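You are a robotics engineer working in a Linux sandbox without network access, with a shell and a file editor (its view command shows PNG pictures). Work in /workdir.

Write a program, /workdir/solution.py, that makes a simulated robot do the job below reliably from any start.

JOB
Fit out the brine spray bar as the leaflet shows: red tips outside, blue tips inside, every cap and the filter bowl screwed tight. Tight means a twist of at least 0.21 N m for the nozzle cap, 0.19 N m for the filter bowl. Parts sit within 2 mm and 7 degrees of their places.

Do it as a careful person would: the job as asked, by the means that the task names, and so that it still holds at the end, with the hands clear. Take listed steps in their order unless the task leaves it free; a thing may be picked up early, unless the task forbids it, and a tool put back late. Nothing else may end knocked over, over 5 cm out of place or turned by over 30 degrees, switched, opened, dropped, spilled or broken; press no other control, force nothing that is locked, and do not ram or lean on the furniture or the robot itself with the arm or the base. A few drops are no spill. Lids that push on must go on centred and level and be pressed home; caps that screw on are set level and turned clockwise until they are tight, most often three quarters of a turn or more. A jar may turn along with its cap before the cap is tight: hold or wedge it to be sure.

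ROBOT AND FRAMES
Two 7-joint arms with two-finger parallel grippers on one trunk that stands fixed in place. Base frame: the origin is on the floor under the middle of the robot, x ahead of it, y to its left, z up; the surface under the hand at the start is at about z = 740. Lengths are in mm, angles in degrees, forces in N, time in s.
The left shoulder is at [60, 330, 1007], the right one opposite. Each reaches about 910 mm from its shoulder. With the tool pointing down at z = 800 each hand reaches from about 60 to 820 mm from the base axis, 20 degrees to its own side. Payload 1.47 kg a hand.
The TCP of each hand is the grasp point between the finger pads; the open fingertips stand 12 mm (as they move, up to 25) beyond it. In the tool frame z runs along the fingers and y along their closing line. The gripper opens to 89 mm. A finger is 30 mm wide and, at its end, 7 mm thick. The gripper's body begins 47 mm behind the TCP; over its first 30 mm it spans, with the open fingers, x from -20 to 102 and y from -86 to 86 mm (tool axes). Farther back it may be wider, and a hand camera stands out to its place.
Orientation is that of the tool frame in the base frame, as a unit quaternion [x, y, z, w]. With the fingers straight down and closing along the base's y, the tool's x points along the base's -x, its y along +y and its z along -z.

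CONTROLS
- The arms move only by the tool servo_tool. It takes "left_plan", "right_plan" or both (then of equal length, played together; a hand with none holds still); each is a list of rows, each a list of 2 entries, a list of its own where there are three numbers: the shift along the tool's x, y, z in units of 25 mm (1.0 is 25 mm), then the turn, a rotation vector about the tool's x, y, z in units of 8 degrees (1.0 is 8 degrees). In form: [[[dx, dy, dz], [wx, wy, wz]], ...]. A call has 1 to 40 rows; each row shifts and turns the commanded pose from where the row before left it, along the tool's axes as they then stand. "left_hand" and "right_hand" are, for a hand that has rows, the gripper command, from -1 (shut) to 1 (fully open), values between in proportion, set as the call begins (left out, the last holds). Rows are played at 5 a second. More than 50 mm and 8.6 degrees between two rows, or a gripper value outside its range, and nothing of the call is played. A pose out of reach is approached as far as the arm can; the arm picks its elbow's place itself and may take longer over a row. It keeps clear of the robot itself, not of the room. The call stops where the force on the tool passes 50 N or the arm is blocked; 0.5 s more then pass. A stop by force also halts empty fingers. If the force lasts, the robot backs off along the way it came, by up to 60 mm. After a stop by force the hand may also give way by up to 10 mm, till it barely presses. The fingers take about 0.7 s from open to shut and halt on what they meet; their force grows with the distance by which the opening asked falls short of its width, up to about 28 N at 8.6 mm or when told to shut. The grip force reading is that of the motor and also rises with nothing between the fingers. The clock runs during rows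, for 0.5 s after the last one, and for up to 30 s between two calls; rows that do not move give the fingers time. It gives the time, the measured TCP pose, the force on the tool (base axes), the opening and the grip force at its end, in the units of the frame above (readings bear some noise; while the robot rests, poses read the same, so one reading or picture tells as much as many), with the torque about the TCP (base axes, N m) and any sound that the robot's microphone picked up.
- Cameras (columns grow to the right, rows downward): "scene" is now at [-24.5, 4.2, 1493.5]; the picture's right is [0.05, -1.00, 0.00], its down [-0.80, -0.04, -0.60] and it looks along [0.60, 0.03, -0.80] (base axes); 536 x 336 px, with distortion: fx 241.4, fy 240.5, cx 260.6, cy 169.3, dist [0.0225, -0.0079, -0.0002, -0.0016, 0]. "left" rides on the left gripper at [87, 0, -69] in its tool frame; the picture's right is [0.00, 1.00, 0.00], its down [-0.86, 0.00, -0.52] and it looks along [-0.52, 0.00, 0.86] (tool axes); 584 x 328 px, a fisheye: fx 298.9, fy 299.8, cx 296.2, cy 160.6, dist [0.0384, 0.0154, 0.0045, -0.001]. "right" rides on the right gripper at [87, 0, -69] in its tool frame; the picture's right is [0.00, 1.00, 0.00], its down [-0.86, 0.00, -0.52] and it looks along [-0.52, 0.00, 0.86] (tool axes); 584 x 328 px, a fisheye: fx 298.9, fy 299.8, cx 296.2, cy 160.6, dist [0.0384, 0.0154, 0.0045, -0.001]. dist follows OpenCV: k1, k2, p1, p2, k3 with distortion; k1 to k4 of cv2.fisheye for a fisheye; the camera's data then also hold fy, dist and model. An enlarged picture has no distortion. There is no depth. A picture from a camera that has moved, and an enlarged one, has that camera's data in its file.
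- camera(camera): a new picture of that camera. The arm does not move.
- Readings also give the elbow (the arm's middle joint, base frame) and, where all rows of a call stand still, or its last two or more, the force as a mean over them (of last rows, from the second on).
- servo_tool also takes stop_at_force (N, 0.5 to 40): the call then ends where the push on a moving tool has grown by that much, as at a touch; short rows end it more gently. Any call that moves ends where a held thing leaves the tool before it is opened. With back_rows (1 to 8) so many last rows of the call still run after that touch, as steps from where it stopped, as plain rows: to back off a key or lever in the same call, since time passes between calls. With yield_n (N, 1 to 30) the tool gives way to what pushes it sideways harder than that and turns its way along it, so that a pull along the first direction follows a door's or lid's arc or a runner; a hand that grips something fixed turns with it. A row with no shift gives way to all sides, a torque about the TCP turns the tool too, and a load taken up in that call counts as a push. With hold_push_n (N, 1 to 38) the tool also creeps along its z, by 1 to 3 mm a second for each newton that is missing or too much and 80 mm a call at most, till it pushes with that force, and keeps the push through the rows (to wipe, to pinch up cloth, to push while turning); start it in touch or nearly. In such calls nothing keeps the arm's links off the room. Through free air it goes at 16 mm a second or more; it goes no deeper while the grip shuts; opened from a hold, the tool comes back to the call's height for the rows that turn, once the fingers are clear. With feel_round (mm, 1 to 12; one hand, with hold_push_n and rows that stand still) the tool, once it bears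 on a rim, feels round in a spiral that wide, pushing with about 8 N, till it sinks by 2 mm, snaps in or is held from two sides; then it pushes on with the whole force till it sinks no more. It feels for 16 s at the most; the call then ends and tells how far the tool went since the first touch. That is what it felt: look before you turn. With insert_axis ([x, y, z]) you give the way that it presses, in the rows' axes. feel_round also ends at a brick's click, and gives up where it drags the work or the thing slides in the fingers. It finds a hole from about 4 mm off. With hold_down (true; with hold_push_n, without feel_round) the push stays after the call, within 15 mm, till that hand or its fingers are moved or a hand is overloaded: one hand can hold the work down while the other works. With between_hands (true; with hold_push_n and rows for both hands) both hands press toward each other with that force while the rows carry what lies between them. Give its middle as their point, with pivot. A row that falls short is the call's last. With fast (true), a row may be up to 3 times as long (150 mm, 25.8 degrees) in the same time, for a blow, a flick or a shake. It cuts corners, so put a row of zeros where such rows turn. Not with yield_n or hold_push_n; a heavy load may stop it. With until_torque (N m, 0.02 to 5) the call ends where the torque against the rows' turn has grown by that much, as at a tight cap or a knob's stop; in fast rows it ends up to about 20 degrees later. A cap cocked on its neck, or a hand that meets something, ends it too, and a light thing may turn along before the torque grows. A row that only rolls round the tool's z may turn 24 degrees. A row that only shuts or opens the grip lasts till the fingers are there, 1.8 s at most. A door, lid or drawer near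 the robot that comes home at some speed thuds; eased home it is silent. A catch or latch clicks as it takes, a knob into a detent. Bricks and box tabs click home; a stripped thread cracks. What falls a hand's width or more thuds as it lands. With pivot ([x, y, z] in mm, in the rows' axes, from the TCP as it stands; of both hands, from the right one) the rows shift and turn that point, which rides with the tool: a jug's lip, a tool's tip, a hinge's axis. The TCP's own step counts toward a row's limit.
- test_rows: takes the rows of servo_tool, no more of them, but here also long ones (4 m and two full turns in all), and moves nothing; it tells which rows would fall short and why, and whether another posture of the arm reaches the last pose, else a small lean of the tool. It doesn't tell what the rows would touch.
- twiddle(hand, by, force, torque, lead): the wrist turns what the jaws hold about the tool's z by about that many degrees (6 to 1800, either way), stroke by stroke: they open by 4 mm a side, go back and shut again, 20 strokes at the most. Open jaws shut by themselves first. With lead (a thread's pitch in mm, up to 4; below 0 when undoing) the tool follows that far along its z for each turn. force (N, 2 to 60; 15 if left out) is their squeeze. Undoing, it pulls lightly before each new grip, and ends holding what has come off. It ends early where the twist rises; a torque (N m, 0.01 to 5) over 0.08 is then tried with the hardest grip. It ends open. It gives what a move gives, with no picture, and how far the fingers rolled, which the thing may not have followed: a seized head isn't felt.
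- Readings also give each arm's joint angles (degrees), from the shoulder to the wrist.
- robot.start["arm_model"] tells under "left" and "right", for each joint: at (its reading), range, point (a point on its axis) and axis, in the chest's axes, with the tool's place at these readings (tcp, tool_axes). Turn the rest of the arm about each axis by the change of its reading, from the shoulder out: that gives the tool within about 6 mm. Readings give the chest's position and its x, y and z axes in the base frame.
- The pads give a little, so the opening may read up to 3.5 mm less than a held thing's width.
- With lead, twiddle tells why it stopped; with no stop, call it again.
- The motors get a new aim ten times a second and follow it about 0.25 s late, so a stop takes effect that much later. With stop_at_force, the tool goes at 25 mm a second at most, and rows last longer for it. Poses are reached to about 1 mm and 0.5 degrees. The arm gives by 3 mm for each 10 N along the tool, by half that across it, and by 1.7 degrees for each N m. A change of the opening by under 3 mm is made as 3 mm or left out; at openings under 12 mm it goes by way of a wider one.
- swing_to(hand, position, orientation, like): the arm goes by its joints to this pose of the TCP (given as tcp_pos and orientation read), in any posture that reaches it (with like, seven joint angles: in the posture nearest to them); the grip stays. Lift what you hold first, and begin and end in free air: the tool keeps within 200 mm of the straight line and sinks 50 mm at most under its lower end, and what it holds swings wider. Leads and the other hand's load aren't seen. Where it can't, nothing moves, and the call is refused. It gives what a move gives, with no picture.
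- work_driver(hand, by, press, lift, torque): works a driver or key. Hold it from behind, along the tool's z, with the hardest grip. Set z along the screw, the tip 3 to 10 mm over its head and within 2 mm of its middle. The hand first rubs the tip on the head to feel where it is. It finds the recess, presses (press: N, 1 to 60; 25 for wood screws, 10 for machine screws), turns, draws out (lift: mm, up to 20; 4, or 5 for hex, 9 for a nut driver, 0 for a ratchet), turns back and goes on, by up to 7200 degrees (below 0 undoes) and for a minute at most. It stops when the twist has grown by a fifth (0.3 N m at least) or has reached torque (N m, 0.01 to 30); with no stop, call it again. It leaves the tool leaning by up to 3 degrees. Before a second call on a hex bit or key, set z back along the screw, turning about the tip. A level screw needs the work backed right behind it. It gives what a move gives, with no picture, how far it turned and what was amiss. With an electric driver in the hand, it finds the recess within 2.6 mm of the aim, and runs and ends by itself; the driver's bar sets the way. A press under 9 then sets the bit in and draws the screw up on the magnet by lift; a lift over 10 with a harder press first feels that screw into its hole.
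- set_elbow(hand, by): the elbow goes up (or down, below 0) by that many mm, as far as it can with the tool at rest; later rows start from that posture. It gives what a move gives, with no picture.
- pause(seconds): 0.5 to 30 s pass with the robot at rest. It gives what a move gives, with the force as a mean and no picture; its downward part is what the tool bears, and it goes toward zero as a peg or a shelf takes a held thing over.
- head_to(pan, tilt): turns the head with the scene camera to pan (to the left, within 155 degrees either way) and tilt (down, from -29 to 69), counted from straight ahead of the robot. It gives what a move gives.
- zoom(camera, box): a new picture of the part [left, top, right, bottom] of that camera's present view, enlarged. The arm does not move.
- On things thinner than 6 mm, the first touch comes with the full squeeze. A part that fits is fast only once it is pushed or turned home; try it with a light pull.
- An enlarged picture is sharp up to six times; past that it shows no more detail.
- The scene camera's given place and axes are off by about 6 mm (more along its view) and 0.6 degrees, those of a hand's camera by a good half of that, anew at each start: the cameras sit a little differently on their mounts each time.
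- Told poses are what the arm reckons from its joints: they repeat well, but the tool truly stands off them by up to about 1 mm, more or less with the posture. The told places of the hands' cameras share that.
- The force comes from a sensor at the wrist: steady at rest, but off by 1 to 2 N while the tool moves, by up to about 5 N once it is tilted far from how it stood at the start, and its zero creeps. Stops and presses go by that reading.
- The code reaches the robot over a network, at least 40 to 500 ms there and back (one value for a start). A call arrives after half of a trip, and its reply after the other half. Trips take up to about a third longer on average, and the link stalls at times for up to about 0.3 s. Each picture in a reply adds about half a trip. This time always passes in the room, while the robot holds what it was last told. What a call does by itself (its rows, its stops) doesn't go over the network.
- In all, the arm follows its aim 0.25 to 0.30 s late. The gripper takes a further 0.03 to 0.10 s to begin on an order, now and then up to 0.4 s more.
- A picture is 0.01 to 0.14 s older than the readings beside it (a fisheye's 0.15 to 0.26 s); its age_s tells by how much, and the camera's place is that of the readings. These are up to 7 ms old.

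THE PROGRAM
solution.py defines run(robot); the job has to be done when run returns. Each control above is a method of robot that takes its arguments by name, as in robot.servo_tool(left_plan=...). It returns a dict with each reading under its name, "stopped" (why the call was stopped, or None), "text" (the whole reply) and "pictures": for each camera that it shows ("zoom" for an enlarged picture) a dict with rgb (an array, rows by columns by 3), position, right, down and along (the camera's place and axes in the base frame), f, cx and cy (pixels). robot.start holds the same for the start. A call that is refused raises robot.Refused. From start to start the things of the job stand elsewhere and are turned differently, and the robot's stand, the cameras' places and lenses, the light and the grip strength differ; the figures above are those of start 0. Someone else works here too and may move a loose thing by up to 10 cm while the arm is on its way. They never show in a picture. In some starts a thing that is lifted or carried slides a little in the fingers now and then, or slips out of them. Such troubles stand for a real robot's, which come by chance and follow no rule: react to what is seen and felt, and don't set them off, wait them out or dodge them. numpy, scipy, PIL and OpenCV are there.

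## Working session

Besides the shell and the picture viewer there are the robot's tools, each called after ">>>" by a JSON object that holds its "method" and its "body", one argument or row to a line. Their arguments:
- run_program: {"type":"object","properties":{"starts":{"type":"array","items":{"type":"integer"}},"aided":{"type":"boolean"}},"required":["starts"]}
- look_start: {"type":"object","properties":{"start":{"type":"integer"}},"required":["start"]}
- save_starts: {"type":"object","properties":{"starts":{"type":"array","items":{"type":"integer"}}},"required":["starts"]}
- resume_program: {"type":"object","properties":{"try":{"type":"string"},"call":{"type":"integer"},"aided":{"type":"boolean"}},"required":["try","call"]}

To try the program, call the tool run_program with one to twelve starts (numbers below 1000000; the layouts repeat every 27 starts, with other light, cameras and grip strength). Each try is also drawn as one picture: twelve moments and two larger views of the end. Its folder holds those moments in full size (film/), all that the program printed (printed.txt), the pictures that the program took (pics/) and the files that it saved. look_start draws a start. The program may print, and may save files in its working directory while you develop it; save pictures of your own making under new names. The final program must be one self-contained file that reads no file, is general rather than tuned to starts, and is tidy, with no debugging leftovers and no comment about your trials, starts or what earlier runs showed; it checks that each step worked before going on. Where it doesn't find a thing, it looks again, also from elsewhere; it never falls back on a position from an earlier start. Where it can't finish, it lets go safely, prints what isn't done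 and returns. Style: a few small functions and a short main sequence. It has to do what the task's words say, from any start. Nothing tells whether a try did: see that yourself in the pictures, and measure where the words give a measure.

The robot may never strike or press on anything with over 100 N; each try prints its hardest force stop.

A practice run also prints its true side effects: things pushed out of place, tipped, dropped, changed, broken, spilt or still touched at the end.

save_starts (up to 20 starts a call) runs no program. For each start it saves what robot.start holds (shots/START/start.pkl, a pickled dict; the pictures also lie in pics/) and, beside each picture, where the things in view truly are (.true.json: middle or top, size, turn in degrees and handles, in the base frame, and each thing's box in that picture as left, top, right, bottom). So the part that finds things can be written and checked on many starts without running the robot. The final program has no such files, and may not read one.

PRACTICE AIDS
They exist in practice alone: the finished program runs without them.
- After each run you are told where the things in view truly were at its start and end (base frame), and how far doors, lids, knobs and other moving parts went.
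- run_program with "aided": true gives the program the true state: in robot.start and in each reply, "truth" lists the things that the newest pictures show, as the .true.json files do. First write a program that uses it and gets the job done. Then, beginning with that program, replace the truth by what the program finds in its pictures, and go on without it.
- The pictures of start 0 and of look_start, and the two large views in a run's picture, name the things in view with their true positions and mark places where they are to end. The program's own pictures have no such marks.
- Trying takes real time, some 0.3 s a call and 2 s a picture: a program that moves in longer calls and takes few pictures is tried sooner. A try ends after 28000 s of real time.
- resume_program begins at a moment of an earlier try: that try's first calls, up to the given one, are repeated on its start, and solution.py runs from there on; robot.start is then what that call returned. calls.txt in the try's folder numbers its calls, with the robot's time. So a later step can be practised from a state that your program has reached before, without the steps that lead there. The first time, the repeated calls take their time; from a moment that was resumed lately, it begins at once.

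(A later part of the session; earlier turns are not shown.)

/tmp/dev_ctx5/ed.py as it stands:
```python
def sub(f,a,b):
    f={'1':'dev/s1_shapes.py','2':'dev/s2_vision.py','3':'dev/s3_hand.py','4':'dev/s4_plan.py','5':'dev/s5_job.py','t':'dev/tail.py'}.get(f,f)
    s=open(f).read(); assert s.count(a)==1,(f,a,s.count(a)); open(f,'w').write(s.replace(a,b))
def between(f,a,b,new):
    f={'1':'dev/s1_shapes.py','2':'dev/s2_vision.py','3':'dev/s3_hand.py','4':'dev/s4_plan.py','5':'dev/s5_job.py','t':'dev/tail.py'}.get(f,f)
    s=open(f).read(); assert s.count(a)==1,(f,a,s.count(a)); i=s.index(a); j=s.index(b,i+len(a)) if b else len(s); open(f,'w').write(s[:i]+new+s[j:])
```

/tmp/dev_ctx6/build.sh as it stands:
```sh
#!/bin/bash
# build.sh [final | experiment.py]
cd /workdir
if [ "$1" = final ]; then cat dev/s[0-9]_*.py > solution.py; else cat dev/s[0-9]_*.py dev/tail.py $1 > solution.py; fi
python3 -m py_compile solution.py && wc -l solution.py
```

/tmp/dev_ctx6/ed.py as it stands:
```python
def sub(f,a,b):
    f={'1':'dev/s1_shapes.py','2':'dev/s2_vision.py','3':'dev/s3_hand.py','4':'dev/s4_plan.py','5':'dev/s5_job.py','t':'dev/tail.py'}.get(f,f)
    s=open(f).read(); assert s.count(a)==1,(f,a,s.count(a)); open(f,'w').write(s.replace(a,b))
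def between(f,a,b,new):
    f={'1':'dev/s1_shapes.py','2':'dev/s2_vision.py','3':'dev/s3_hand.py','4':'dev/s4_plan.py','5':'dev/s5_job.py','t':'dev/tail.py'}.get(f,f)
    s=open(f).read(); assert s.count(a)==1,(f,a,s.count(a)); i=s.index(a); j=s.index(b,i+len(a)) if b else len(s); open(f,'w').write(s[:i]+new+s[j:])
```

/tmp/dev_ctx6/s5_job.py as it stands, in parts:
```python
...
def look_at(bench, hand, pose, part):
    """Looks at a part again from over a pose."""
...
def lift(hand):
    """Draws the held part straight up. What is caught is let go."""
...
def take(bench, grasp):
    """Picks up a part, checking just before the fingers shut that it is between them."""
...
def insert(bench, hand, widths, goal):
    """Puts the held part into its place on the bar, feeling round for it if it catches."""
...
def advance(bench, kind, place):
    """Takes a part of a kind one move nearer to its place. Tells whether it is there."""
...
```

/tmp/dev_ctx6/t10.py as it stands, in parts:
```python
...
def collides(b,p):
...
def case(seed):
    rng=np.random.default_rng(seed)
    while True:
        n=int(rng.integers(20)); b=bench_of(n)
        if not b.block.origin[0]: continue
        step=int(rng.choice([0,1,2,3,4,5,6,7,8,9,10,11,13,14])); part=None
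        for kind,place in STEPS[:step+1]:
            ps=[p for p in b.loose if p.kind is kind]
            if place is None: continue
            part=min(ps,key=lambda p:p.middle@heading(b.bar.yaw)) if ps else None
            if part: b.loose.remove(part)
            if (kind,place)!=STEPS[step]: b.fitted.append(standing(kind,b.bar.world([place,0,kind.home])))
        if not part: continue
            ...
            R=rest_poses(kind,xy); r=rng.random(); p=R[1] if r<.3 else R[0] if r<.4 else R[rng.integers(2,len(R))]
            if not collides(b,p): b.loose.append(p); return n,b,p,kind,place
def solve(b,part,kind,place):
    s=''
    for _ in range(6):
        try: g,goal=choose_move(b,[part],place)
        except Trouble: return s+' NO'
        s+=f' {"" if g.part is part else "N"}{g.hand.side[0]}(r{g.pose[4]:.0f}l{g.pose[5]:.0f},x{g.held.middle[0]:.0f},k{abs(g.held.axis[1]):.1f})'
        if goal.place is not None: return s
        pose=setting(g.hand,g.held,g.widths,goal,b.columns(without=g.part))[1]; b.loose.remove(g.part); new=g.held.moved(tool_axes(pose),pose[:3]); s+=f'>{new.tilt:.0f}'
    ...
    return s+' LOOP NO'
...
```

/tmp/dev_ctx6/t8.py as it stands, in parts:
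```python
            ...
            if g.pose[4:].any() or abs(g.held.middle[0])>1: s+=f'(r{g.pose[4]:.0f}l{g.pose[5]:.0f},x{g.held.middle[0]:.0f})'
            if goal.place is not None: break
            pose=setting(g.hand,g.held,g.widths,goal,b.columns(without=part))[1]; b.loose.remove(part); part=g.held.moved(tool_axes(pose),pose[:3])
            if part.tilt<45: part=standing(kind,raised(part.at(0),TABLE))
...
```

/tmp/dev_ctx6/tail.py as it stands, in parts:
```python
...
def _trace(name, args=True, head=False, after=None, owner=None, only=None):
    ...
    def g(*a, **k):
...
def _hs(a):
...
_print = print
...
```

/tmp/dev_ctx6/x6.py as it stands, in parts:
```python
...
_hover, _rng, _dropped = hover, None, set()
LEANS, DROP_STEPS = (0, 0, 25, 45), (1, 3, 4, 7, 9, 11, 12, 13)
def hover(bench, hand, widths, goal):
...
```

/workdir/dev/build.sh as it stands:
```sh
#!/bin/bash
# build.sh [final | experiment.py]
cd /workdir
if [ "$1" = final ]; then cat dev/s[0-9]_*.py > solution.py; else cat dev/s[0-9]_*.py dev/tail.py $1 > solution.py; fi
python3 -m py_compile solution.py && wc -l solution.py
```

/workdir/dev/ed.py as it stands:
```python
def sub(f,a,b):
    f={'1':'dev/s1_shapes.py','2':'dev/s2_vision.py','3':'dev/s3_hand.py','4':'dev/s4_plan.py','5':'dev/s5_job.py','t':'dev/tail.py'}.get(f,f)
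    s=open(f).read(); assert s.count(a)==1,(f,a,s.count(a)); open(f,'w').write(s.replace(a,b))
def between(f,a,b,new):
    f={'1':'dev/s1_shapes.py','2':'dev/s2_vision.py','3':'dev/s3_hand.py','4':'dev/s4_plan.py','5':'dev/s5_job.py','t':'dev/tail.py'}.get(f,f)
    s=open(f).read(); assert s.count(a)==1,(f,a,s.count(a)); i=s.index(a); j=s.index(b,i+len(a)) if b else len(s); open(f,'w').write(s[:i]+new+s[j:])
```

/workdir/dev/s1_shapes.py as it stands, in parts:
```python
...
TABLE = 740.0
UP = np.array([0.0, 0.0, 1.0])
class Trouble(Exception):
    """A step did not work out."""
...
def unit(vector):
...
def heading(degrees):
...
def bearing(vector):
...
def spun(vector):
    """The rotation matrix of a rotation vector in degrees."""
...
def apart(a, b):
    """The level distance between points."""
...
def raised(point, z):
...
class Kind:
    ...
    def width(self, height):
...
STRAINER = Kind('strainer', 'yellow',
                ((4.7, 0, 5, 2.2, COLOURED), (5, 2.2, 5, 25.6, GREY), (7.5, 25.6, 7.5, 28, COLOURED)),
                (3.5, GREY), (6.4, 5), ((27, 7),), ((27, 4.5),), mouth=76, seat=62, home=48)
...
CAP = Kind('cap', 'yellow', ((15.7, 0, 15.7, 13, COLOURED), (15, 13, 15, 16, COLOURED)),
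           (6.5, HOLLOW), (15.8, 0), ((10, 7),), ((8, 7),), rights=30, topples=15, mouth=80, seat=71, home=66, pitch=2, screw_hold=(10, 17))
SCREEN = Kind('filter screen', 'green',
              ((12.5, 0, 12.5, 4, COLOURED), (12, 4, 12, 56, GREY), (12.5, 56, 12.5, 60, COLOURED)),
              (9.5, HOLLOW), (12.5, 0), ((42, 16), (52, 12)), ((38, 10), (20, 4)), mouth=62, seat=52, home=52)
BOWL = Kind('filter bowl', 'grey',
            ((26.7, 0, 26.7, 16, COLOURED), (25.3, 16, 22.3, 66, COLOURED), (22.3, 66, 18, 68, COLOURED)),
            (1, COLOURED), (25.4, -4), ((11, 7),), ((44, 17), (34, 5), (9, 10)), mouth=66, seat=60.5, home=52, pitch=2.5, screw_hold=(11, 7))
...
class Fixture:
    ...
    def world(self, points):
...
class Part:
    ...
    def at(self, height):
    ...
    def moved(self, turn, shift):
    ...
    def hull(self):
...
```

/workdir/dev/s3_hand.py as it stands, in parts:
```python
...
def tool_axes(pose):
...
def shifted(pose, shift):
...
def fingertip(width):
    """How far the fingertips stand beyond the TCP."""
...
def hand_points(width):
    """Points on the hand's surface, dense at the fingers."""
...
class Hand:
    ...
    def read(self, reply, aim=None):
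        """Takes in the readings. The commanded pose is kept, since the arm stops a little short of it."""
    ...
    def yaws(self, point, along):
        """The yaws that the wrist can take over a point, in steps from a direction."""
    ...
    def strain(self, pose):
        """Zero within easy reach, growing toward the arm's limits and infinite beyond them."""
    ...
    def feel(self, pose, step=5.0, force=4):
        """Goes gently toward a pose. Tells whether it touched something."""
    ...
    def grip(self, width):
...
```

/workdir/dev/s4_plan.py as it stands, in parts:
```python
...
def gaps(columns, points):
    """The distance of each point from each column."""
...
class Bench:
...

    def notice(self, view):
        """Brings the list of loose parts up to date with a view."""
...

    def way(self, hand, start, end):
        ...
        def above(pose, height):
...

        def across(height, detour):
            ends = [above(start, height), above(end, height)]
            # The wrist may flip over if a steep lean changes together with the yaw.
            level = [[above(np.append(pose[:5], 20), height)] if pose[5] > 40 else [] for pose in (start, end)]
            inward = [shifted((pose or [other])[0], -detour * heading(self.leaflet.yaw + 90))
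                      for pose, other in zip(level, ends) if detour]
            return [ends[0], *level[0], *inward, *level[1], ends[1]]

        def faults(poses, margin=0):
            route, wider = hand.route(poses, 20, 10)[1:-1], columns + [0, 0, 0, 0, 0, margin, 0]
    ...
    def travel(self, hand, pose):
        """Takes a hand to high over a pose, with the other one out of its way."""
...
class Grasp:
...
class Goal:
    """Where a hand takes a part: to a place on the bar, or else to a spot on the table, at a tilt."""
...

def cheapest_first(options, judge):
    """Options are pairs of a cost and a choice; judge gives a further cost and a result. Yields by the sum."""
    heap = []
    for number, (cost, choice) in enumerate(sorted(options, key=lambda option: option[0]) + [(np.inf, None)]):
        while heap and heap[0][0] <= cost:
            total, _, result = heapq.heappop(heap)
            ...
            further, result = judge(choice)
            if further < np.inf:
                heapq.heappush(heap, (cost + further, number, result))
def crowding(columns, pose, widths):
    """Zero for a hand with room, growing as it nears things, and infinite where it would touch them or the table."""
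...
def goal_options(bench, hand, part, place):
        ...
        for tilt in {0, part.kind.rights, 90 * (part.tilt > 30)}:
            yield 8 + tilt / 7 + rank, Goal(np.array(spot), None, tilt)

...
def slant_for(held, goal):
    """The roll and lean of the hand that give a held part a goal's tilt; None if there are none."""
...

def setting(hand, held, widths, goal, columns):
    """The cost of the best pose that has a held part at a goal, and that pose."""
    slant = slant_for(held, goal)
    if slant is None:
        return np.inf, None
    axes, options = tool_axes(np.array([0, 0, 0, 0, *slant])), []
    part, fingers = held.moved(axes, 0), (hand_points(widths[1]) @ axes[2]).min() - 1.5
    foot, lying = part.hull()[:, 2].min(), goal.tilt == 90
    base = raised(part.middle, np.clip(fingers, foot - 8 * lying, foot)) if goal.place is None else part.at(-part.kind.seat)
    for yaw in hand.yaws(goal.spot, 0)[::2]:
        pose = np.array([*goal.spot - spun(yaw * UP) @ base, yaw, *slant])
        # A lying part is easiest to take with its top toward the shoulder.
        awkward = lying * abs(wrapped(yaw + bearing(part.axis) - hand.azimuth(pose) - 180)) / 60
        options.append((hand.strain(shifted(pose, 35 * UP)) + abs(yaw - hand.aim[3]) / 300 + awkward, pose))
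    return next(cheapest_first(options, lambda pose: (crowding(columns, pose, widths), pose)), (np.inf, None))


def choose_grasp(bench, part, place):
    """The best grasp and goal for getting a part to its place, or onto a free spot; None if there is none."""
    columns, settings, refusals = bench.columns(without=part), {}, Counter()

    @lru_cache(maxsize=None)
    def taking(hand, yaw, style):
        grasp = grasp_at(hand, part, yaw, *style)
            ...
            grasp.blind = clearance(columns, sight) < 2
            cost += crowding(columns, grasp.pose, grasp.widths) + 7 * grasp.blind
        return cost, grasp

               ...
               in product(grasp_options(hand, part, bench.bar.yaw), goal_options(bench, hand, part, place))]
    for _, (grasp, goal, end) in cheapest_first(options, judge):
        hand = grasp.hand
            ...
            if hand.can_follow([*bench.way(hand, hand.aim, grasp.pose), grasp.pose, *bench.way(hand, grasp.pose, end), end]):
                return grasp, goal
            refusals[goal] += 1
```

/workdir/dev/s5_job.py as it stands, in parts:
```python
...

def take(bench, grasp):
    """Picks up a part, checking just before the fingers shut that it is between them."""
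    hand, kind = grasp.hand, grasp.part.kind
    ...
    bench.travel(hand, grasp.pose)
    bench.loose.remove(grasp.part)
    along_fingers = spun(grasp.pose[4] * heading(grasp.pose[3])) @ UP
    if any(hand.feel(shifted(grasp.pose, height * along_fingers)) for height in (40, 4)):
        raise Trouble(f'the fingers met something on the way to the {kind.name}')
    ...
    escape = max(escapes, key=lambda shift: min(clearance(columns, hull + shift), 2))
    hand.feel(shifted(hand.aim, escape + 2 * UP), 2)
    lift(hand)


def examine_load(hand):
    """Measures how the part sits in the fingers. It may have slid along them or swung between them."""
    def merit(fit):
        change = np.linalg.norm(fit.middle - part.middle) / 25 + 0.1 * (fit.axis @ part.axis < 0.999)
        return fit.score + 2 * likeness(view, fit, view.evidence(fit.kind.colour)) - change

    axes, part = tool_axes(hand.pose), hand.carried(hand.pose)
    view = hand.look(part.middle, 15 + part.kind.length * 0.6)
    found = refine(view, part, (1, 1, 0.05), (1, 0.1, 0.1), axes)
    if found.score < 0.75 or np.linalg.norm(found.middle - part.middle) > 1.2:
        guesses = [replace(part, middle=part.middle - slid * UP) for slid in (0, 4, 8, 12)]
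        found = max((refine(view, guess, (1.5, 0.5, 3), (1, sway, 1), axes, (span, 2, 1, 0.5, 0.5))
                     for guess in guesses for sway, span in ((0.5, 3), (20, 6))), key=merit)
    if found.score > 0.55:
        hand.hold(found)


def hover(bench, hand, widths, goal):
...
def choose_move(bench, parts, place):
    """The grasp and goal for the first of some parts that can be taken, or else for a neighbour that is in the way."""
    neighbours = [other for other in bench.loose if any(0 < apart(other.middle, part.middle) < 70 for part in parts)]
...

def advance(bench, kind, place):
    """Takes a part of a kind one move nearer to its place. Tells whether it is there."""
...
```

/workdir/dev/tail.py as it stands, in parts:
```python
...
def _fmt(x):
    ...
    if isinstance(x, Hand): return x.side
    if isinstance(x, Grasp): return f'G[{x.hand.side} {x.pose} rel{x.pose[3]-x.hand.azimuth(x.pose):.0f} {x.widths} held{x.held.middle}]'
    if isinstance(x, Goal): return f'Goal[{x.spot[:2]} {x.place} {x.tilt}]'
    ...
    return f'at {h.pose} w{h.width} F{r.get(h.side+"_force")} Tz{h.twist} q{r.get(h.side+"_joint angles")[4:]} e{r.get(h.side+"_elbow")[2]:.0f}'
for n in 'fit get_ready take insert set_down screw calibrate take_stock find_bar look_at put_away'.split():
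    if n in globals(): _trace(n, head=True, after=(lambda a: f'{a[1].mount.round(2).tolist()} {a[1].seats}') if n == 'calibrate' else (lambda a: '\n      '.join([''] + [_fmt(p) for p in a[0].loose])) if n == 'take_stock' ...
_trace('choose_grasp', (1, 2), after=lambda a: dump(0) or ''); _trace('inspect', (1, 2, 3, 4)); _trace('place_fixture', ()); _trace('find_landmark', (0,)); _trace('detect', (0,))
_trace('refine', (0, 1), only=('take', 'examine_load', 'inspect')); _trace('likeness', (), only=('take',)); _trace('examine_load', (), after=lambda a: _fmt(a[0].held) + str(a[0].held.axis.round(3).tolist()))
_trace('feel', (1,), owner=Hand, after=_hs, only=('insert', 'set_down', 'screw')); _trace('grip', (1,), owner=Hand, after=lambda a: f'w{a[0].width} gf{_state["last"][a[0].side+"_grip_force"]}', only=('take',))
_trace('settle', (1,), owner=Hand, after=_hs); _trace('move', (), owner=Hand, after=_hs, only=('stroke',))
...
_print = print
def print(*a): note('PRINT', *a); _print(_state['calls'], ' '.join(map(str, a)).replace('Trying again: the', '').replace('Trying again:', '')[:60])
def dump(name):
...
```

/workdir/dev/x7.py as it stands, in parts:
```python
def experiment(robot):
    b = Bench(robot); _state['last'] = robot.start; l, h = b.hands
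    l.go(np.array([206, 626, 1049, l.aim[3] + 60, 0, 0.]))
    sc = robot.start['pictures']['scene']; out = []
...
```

```bash
cd /workdir; export OMP_NUM_THREADS=1; python3 - <<'E'
import sys; sys.path.insert(0,'dev')
from ed import *
between('4',"        def across(height, detour):","        def faults(",'''        def across(height, detour):
            # The wrist may flip over if the hand goes far with a steep lean.
            far = np.linalg.norm((end - start)[[0, 1, 3]]) > 30
            level = [above(np.append(pose[:5], 10) if far and pose[5] > 40 else pose, height) for pose in (start, end)]
            inward = [shifted(pose, -detour * heading(self.leaflet.yaw + 90)) for pose in level if detour]
            return [above(start, height), level[0], *inward, level[1], above(end, height)]

''')
sub('4',"""            cost += crowding(columns, grasp.pose, grasp.widths) + 7 * grasp.blind
""","""            cost += crowding(columns, grasp.pose, grasp.widths) + 7 * grasp.blind + bench.bad_luck(grasp.pose)
""")
sub('4',"""    def notice(self, view):""","""    def bad_luck(self, pose):
        \"\"\"A cost for coming near a pose in which the fingers have missed a part.\"\"\"
        return 15 * sum(np.linalg.norm(pose - miss) < 25 for miss in self.misses)

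    def notice(self, view):""")
sub('4',"""    for _, (grasp, goal, end) in cheapest_first(options, judge):""","""    for total, (grasp, goal, end) in cheapest_first(options, judge, 60):""")
sub('4','''def cheapest_first(options, judge):
    """Options are pairs of a cost and a choice; judge gives a further cost and a result. Yields by the sum."""
    heap = []
    for number, (cost, choice) in enumerate(sorted(options, key=lambda option: option[0]) + [(np.inf, None)]):
''','''def cheapest_first(options, judge, limit=np.inf):
    """Options are pairs of a cost and a choice; judge gives a further cost and a result. Yields by the sum."""
    heap, options = [], sorted((option for option in options if option[0] < limit), key=lambda option: option[0])
    for number, (cost, choice) in enumerate(options + [(np.inf, None)]):
''')
sub('4',"            if further < np.inf:","            if cost + further < limit:")
sub('4',"""                return grasp, goal
            refusals[goal] += 1""",'''                grasp.total = total
                return grasp, goal
            refusals[goal] += 1


def choose_drag(bench, part):
    """Where shut fingers can press on a part, and where they can draw it from there; None if nowhere."""
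    columns, length, middle = bench.columns(without=part), part.kind.length, bench.bar.world([170, -100, 0])

    def hindrance(shift):
        room = gaps(columns, part.middle + np.outer((0.25, 0.5, 0.75, 1), shift)).min(1)
        return (40 / (room + 1)).sum() + apart(part.middle + shift, middle) / 100

    def judge(choice):
        hand, yaw, lean, height, offset, shift = choice
        pose = np.array([0, 0, 0, yaw, 0, lean], float)
        pose[:3] = part.at(height) + UP * part.kind.width(height) / 3 - tool_axes(pose) @ [offset, 0, fingertip(0)]
        cost = hand.strain(shifted(pose, 110 * UP)) + bench.bad_luck(pose)
        for share in (0, 0.3, 0.6, 1):
            cost += crowding(columns, shifted(pose, share * shift), (0,)) / 2 if cost < np.inf else 0
        return cost, (Grasp(hand, part, pose, (0, 0), None), Goal(part.middle + shift))

    shifts = sorted(45 * heading(np.arange(0, 360, 20)), key=hindrance)[:8]
    touches = (0, 0, 0), (2, 0, 11), (2, 0, -11), (5, 20, -15), (5, -20, 15)
    options = [(hindrance(shift) + cost + abs(share - 0.5) * 5, (hand, yaw, lean, share * length, offset, shift))
               for shift in shifts for hand in bench.hands if hand.mount.any()
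               for yaw, share, (cost, lean, offset) in product(hand.yaws(part.middle, bench.bar.yaw), (0.1, 0.5, 0.9), touches)]
    for _, (grasp, goal) in cheapest_first(options, judge, 90):
        return grasp, goal
''')
between('5','''    """The grasp and goal for the first of some parts''','''def advance(''','''    """The grasp and goal for the first of some parts that can be taken.

    Failing that, a neighbour is moved out of the way, or a part is drawn into the open.
    """
    neighbours = [other for other in bench.loose if any(0 < apart(other.middle, part.middle) < 70 for part in parts)]
    moves = chain((choose_grasp(bench, part, place) for part in parts),
                  (choose_grasp(bench, other, None) for other in neighbours),
                  (choose_drag(bench, part) for part in parts if not part.aloft))
    for move in filter(None, moves):
        return move
    raise Trouble(f'no way was found to take the {parts[0].kind.name}')


''')
sub('5',"""    take(bench, grasp)
    if goal.place""","""    if grasp.held is None:
        return drag(bench, grasp, goal)
    take(bench, grasp)
    if goal.place""")
sub('5',"""    bench.loose.remove(grasp.part)
    along_fingers""","""    bench.loose.remove(grasp.part)
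    bench.misses.append(grasp.pose)
    along_fingers""")
sub('5',"""    hand.feel(shifted(hand.aim, escape + 2 * UP), 2)
    lift(hand)
""",'''    hand.feel(shifted(hand.aim, escape + 2 * UP), 2)
    lift(hand)
    bench.misses.pop()


def drag(bench, grasp, goal):
    """Presses lightly on a part with the shut fingers and draws it over the table."""
    hand, part, shift = grasp.hand, grasp.part, goal.spot - grasp.part.middle
    hand.grip(0)
    bench.travel(hand, grasp.pose)
    bench.loose.remove(part)
    bench.misses.append(grasp.pose)
    if hand.feel(shifted(grasp.pose, UP * (6 + part.kind.radius / 3))):
        raise Trouble(f'the fingers met something on the way to the {part.kind.name}')
    if hand.feel(shifted(grasp.pose, -2 * UP), 1, 3):
        hand.feel(shifted(hand.aim, -UP), 1, 6)
        hand.feel(shifted(hand.aim, shift), 3, 12)
    hand.move(shifted(hand.aim, 25 * UP), step=10)
    hand.grip(45)
    look_at(bench, hand, shifted(grasp.pose, shift), replace(part, middle=goal.spot))
''')
s=open('dev/t8.py').read()
s=s.replace("            if goal.place is not None: break\n","            if g.total>12: s+=f'[{g.total:.0f}]'\n            if goal.place is not None: break\n")
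open('dev/t8.py','w').write(s)
s=open('dev/t10.py').read()
s=s.replace("        s+=f' {\"\" if","        if g.held is None:\n            s+=f' DRAG(l{g.pose[5]:.0f} d{(bearing(goal.spot-part.middle)-b.bar.yaw)%360:.0f})'; b.loose.remove(part); part=replace(part,middle=goal.spot); b.loose.append(part); continue\n        s+=f' [{g.total:.0f}]{\"\" if")
open('dev/t10.py','w').write(s)
E
(python3 dev/t8.py 0 1 2 3 4 5 6 7 8 9 > /tmp/o1.txt 2>&1 &  python3 dev/t8.py 10 11 12 13 14 15 16 17 18 19 > /tmp/o2.txt 2>&1; wait); cat /tmp/o1.txt /tmp/o2.txt | sed 's/ st\b//g; s/ re\b//g; s/ bl\b//g; s/ ca\b//g'
```

```text
0(r0l0,x-14)[19] fi(r0l-30,x-9)> fi(r0l12,x-2) fi 38s
1(r0l0,x6) fi(r0l-30,x-3)> fi(r0l0,x-6) fi 19s
2(r0l0,x6)(r0l-12,x6) fi(r0l-30,x-9)> fi fi 18s
3> fi(r0l-30,x-9)> fi(r0l0,x-6) fi 27s
4[12](r0l0,x-6)(r0l0,x-9)(r0l-12,x6) fi(r0l64,x5)[17]> fi fi 95s
5(r0l12,x3)(r0l-12,x6) fi(r-30l-35,x9)[25]> fi fi 21s
6(r0l12,x3)(r0l12,x-1)(r0l12,x-6) fi(r0l52,x7)> fi(r0l30,x-6) fi 21s
7(r0l0,x6)(r0l0,x-6) fi(r0l-30,x-9)> fi fi 20s
8(r0l30,x-0)[13]>(r0l12,x-1)(r0l12,x-1)(r0l-12,x6)(r0l12,x-6) fi(r0l-30,x-9)> fi fi 23s
9(r0l0,x-6)(r0l-12,x6)(r0l12,x-6) fi(r0l-30,x8)[23]_(r0l52,x7)> fi fi 29s
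10(r0l0,x6)(r0l0,x-6)(r0l-12,x6)(r0l0,x6) fi(r0l-20,x9)[25]_(r0l64,x5)[12]> fi fi 66s
11 fi(r0l52,x7)> fi fi 25s
12 no block
13(r0l0,x-12)(r0l0,x-14)[13] fi(r0l52,x7)> fi(r0l0,x-9) fi 36s
14(r0l12,x3)(r0l0,x-6)(r0l12,x-6)(r0l12,x-6) fi(r0l-35,x-9)> fi fi 18s
15 fi(r0l20,x-9)[23]_(r0l-30,x-9)> fi fi 23s
16(r0l-12,x-3)(r0l12,x-3)(r0l0,x-6)(r0l-12,x1)(r0l-12,x6)(r0l30,x-10) fi(r0l0,x-19)[26]_(r0l-30,x-9)> fi(r0l0,x6) fi 27s
17(r0l0,x12)(r0l0,x-12) fi(r0l52,x7)[16]> fi fi 60s
18 fi(r0l60,x6)> fi(r0l0,x-6) fi 20s
19(r0l0,x6)(r0l0,x-6)(r0l-12,x6) fi(r0l-30,x-9)[17]> fi fi 63s
```

```bash
cd /workdir; export OMP_NUM_THREADS=1; python3 - <<'E'
import sys; sys.path.insert(0,'dev')
from ed import *
sub('dev/t10.py',"            if not collides(b,p): b.loose.append(p); return n,b,p,kind,place","""            if not collides(b,p):
                if 30<p.tilt<150:
                    d=rng.choice([-1,1]); R_={STRAINER:70,BOWL:350,SCREEN:3000,CAP:3000}.get(kind,-60)*(-1 if kind is BOWL else 1)
                    for _ in range(int(rng.uniform(0,150))):
                        c=p.middle-unit(p.axis*[1,1,0])*R_; T=spun(UP*np.degrees(d/R_)); q=replace(p,middle=c+T@(p.middle-c),axis=T@p.axis)
                        if collides(b,q) or ((q.middle-b.bar.origin)@heading(b.bar.yaw+90))<-225: break
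                        p=q
                b.loose.append(p); return n,b,p,kind,place""")
E
(timeout 560 python3 dev/t10.py 0 40 > /tmp/o1.txt 2>&1 &  timeout 560 python3 dev/t10.py 40 80 > /tmp/o2.txt 2>&1; wait); cat /tmp/o1.txt /tmp/o2.txt | wc -l;  cat /tmp/o1.txt /tmp/o2.txt | grep -E "DRAG|NO|\[[3-9][0-9]\]|Err|line" | cut -c1-220
```

```text
84
1 9 blue tip t96 b127 [277. -36.]  [25]Nr(r0l20,x0,k0.0)>114 [42]r(r0l0,x-6,k0.7)>96 [17]r(r0l64,x-11,k0.0) 15s
5 13 cap t0 b90 [347. -24.]  DRAG(l0 d250) [3]r(r0l0,x0,k0.0) 12s
8 14 red tip t180 b270 [116. -20.]  [12]Nl(r0l0,x-9,k0.0)>0 [43]l(r0l-20,x-11,k0.0)>120 [17]l(r0l64,x-11,k0.0) 17s
9 8 filter screen t90 b61 [ 107. -117.]  [40]r(r0l0,x6,k0.9)>90 [4]r(r0l60,x-5,k0.0) 6s
14 3 cap t90 b107 [ 298. -127.]  [38]r(r0l0,x-6,k1.0)>90 [16]r(r0l20,x6,k0.0)>30 [3]r(r0l0,x0,k0.0) 5s
16 10 blue tip t180 b270 [279.  -4.]  [10]Nr(r0l0,x0,k0.0)>0 NO 36s
29 18 strainer t85 b235 [-103. -120.]  [45]l(r0l0,x9,k0.7)>85 [22]l(r0l0,x13,k0.0)>85 [20]r(r0l64,x-7,k0.0) 14s
30 2 strainer t85 b77 [311.  13.]  DRAG(l0 d150) [25]r(r0l0,x-13,k0.0)>85 [10]r(r0l64,x-7,k0.0) 9s
32 17 strainer t85 b11 [159. -44.]  [55]l(r0l0,x-12,k0.9)>85 [13]r(r0l-20,x-3,k0.0)>0 [3]r(r0l0,x0,k0.0) 7s
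34 1 strainer t85 b182 [23. 34.]  DRAG(l0 d110) [37]l(r0l0,x0,k0.9)>85 [23]l(r0l0,x13,k0.0)>85 [19]r(r0l64,x-7,k0.0) 10s
36 7 strainer t85 b133 [ 76. -31.]  DRAG(l0 d330) [28]r(r0l0,x-4,k0.0)>85 [11]r(r0l-20,x-3,k0.0)>0 [3]r(r0l0,x0,k0.0) 9s
38 4 blue tip t96 b177 [121.  30.]  [42]r(r0l0,x-9,k1.0)>96 [22]r(r0l0,x4,k0.0)>96 [16]r(r0l64,x-11,k0.0) 10s
42 1 cap t90 b347 [240. -32.]  [54]l(r0l0,x-9,k0.9)>90 [4]l(r0l52,x-6,k0.0) 8s
44 13 strainer t85 b49 [ 11. 159.]  [29]l(r0l0,x4,k0.0)>85 [23]l(r0l0,x13,k0.0)>85 [23]l(r0l0,x13,k0.0)>85 [23]l(r0l0,x13,k0.0)>85 [23]l(r0l0,x13,k0.0)>85 [23]l(r0l0,x13,k0.0)>85 LOOP NO 12s
45 18 cap t90 b286 [-41.  59.]  [39]l(r0l0,x6,k0.9)>90 [4]l(r0l52,x-6,k0.0) 5s
48 2 red tip t180 b270 [407. -19.]  [46]r(r0l20,x11,k0.0)>120 [22]r(r0l0,x4,k0.0)>96 [20]r(r0l64,x-11,k0.0) 8s
53 15 strainer t85 b296 [-111.  -26.]  [39]l(r0l0,x-6,k0.7)>85 [10]l(r0l64,x-7,k0.0) 3s
54 6 strainer t85 b211 [258. -16.]  NO 6s
59 15 cap t180 b270 [70. 57.]  [31]r(r0l50,x-14,k0.0)>102 [3]r(r0l52,x-6,k0.0) 9s
60 3 red tip t96 b24 [242.  85.]  [24]r(r0l0,x-2,k0.0)>96 [22]r(r0l0,x4,k0.0)>96 [23]r(r0l0,x4,k0.0)>96 [23]r(r0l0,x4,k0.0)>96 [23]r(r0l0,x4,k0.0)>96 [23]r(r0l0,x4,k0.0)>96 LOOP NO 16s
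62 8 cap t90 b166 [ 18. -70.]  [40]r(r0l15,x-9,k0.9)>96 [4]r(r0l52,x-6,k0.0) 5s
64 10 filter bowl t94 b0 [137. -44.]  [38]l(r0l15,x0,k1.0)>94 [4]l(r0l64,x5,k0.0) 26s
65 3 strainer t180 b270 [-35.  21.]  [38]l(r0l20,x9,k0.0)>120 [22]r(r0l64,x-7,k0.0) 12s
68 9 blue tip t96 b163 [202.  59.]  [14]Nr(r0l12,x-6,k0.0)>0 [40]r(r0l15,x-9,k0.9)>102 [17]r(r0l64,x-11,k0.0) 8s
69 1 cap t90 b330 [ 46. -69.]  [40]l(r0l0,x-6,k0.9)>90 [19]l(r0l20,x6,k0.0)>30 [3]l(r0l0,x0,k0.0) 9s
70 7 red tip t180 b270 [397.  28.]  [33]r(r0l-20,x-6,k0.0)>120 [28]l(r0l52,x-14,k0.0)>116 [16]l(r0l64,x-11,k0.0) 11s
74 3 filter screen t90 b60 [-30.  10.]  DRAG(l0 d110) [31]l(r18l0,x16,k0.0)>90 [5]l(r0l60,x-5,k0.0) 11s
75 13 strainer t85 b60 [ 103. -103.]  [36]r(r0l0,x26,k0.0)>85 [11]r(r0l64,x-7,k0.0) 4s
77 1 cap t0 b90 [338.  11.]  NO 13s
```

```bash
cd /workdir; export OMP_NUM_THREADS=1; python3 - <<'E'
import sys; sys.path.insert(0,'dev')
from ed import *
between('4',"def setting(hand","def choose_grasp(",'''def setting(hand, held, widths, goal, columns):
    """The cost of the best pose that has a held part at a goal, and that pose."""
    def judge(pose):
        cost = crowding(columns, pose, widths)
        if lying and cost < np.inf:   # It has to lie so that it can be taken from its top end.
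            there = held.moved(tool_axes(pose), pose[:3])
            after = np.array([*there.middle[:2] + 25 * there.axis[:2], TABLE + 32, bearing(there.axis), 0, 62])
            cost += hand.strain(after) + hand.strain(shifted(after, 110 * UP)) + crowding(columns, after, (50,))
        return cost, pose

    slant = slant_for(held, goal)
    if slant is None:
        return np.inf, None
    axes = tool_axes(np.array([0, 0, 0, 0, *slant]))
    part, fingers = held.moved(axes, 0), (hand_points(widths[1]) @ axes[2]).min() - 1.5
    foot, lying = part.hull()[:, 2].min(), goal.tilt == 90
    base = raised(part.middle, np.clip(fingers, foot - 8 * lying, foot)) if goal.place is None else part.at(-part.kind.seat)
    poses = [np.array([*goal.spot - spun(yaw * UP) @ base, yaw, *slant]) for yaw in hand.yaws(goal.spot, 0)[::2]]
    options = [(hand.strain(shifted(pose, 35 * UP)) + abs(pose[3] - hand.aim[3]) / 300, pose) for pose in poses]
    return next(cheapest_first(options, judge), (np.inf, None))


''')
sub('4',"yield 8 + tilt / 7 + rank,","yield 8 + tilt / 4.5 + rank,")
sub('4',"cheapest_first(options, judge, 60)","cheapest_first(options, judge, 65)")
sub('4',"(40 / (room + 1)).sum()","(25 / (room + 1)).sum()")
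sub('4',"cheapest_first(options, judge, 90)","cheapest_first(options, judge, 100)")
E
(timeout 560 python3 dev/t10.py - 44 60 54 29 34 38 48 70 30 36 > /tmp/o1.txt 2>&1 &  timeout 560 python3 dev/t8.py 9 10 15 16 5 4 > /tmp/o2.txt 2>&1; wait); cat /tmp/o1.txt /tmp/o2.txt | sed 's/ st\b//g; s/ re\b//g; s/ bl\b//g; s/ ca\b//g'| cut -c1-220
```

```text
44 13 strainer t85 b49 [ 11. 159.]  [35]l(r0l0,x4,k0.0)>85 [9]l(r0l64,x-7,k0.0) 3s
60 3 red tip t96 b24 [242.  85.]  [34]r(r0l0,x2,k0.0)>96 [21]r(r0l64,x-11,k0.0) 9s
54 6 strainer t85 b211 [258. -16.]  NO 6s
29 18 strainer t85 b235 [-103. -120.]  [51]l(r0l0,x9,k0.7)>85 [9]l(r0l64,x-7,k0.0) 5s
34 1 strainer t85 b182 [23. 34.]  DRAG(l0 d110) [44]l(r0l0,x0,k0.9)>85 [9]l(r0l64,x-7,k0.0) 8s
38 4 blue tip t96 b177 [121.  30.]  [49]r(r0l0,x-9,k1.0)>96 [16]r(r0l64,x-11,k0.0) 8s
48 2 red tip t180 b270 [407. -19.]  [53]r(r0l20,x11,k0.0)>120 [16]r(r0l64,x-11,k0.0) 5s
70 7 red tip t180 b270 [397.  28.]  [43]r(r0l-20,x-6,k0.0)>120 [17]r(r0l64,x-11,k0.0) 9s
30 2 strainer t85 b77 [311.  13.]  DRAG(l0 d150) [31]r(r0l0,x-13,k0.0)>85 [10]r(r0l64,x-7,k0.0) 9s
36 7 strainer t85 b133 [ 76. -31.]  DRAG(l0 d330) [36]r(r0l0,x-4,k0.0)>85 [10]r(r0l64,x-7,k0.0) 9s
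9(r0l0,x-6)(r0l-12,x6)(r0l12,x-6) fi(r0l-30,x8)[30]_(r0l52,x7)> fi fi 36s
10(r0l0,x6)(r0l0,x-6)(r0l-12,x6)(r0l0,x6) fi(r0l-20,x9)[31]_(r0l64,x5)> fi fi 63s
15 fi(r0l20,x-9)[29]_(r0l-30,x-9)> fi fi 25s
16(r0l-12,x-3)(r0l12,x-3)(r0l0,x-6)(r0l-12,x1)(r0l-12,x6)(r0l30,x-10) fi(r0l0,x-19)[33]_(r0l-30,x-9)> fi(r0l0,x6) fi 28s
5(r0l12,x3)(r0l-12,x6) fi(r-30l-35,x9)[25]> fi fi 21s
4[12](r0l0,x-6)(r0l0,x-9)(r0l-12,x6) fi(r0l64,x5)[17]> fi fi 106s
```

```bash
cd /workdir; export OMP_NUM_THREADS=1; python3 - <<'E'
import sys; sys.path.insert(0,'dev')
from ed import *
between('4',"    shifts = sorted(45","    for _, (grasp, goal) in cheapest_first(options, judge, 100)",'''    shifts = sorted(((hindrance(shift), tuple(shift)) for shift in 45 * heading(np.arange(0, 360, 20))))[:7]
    options = [(cost + abs(lean) / 3 + abs(offset) / 6 + abs(share - 0.5) * 5,
                (hand, yaw, lean, share * length, offset, np.array(shift)))
               for hand in bench.hands if hand.mount.any() for (cost, shift), yaw, lean, share, offset
               in product(shifts, hand.yaws(part.middle, bench.bar.yaw), (0, 12, -12), (0.1, 0.5, 0.9), (0, 12, -12))]
''')
E
(timeout 560 python3 dev/t10.py - 54 5 74 $(seq 80 105) > /tmp/o1.txt 2>&1 &  timeout 560 python3 dev/t10.py 106 140 > /tmp/o2.txt 2>&1; wait); cat /tmp/o1.txt /tmp/o2.txt | wc -l;  cat /tmp/o1.txt /tmp/o2.txt | grep -E "DRAG|NO|Err|line" | cut -c1-220
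```

```text
67
54 6 strainer t85 b211 [258. -16.]  DRAG(l12 d250) [14]r(r0l-20,x-3,k0.0)>0 [3]r(r0l0,x0,k0.0) 10s
5 13 cap t0 b90 [347. -24.]  DRAG(l0 d250) [3]r(r0l0,x0,k0.0) 14s
74 3 filter screen t90 b60 [-30.  10.]  DRAG(l0 d110) [37]l(r18l0,x16,k0.0)>90 [5]l(r0l60,x-5,k0.0) 12s
95 8 blue tip t96 b201 [261. 122.]  NO 2s
96 16 cap t180 b270 [284. -18.]  DRAG(l0 d290) [29]r(r0l-36,x4,k0.0)>104 [4]r(r0l52,x-6,k0.0) 12s
99 19 blue tip t96 b317 [236.  40.]  DRAG(l0 d10) [46]r(r0l0,x0,k0.7)>96 [16]r(r0l64,x-11,k0.0) 16s
112 3 strainer t85 b302 [182.   0.]  [9]Nr(r0l0,x0,k0.0)>0 NO 14s
115 5 blue tip t96 b271 [235.  11.]  [10]Nr(r0l0,x0,k0.0)>0 NO 14s
128 14 cap t0 b90 [117.   1.]  NO 21s
```

```bash
cd /workdir; python3 - <<'E'
import sys; sys.path.insert(0,'dev')
from ed import *
sub('t',"{x.widths} held{x.held.middle}]'","{x.widths} held{x.held.middle if x.held else None} c{getattr(x, \"total\", 0):.0f}]'")
sub('t',"'fit get_ready take insert","'fit get_ready drag take insert")
sub('t',"_trace('inspect', (1, 2, 3, 4))","_trace('choose_drag', (1,)); _trace('unfold', (), owner=Hand, after=lambda a: _hs(a)); _trace('inspect', (1, 2, 3, 4))")
sub('t',"only=('insert', 'set_down', 'screw')","only=('insert', 'set_down', 'screw', 'drag')")
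sub('t',"_state['last'] = r\n","_state['last'] = r if 'left_force' in r else _state.get('last', s.start)\n")
sub('t',"_print(_state['calls'], ' '.join(map(str, a)).replace('Trying again: the', '').replace('Trying again:', '')[:60])","'drop ' in str(a) or 'does not sit' in str(a) and _dropping or 'early' in str(a) or _print(_state['calls'], ' '.join(map(str, a)).replace('Trying again: the', '').replace('Trying again:', '')[:60])\n_dropping = False")
s=open('dev/x6.py').read()
open('dev/x6.py','w').write(s.replace("LEANS, DROP","_dropping = True\nLEANS, DROP"))
E
dev/build.sh dev/x6.py
```

```text
1558 solution.py
```

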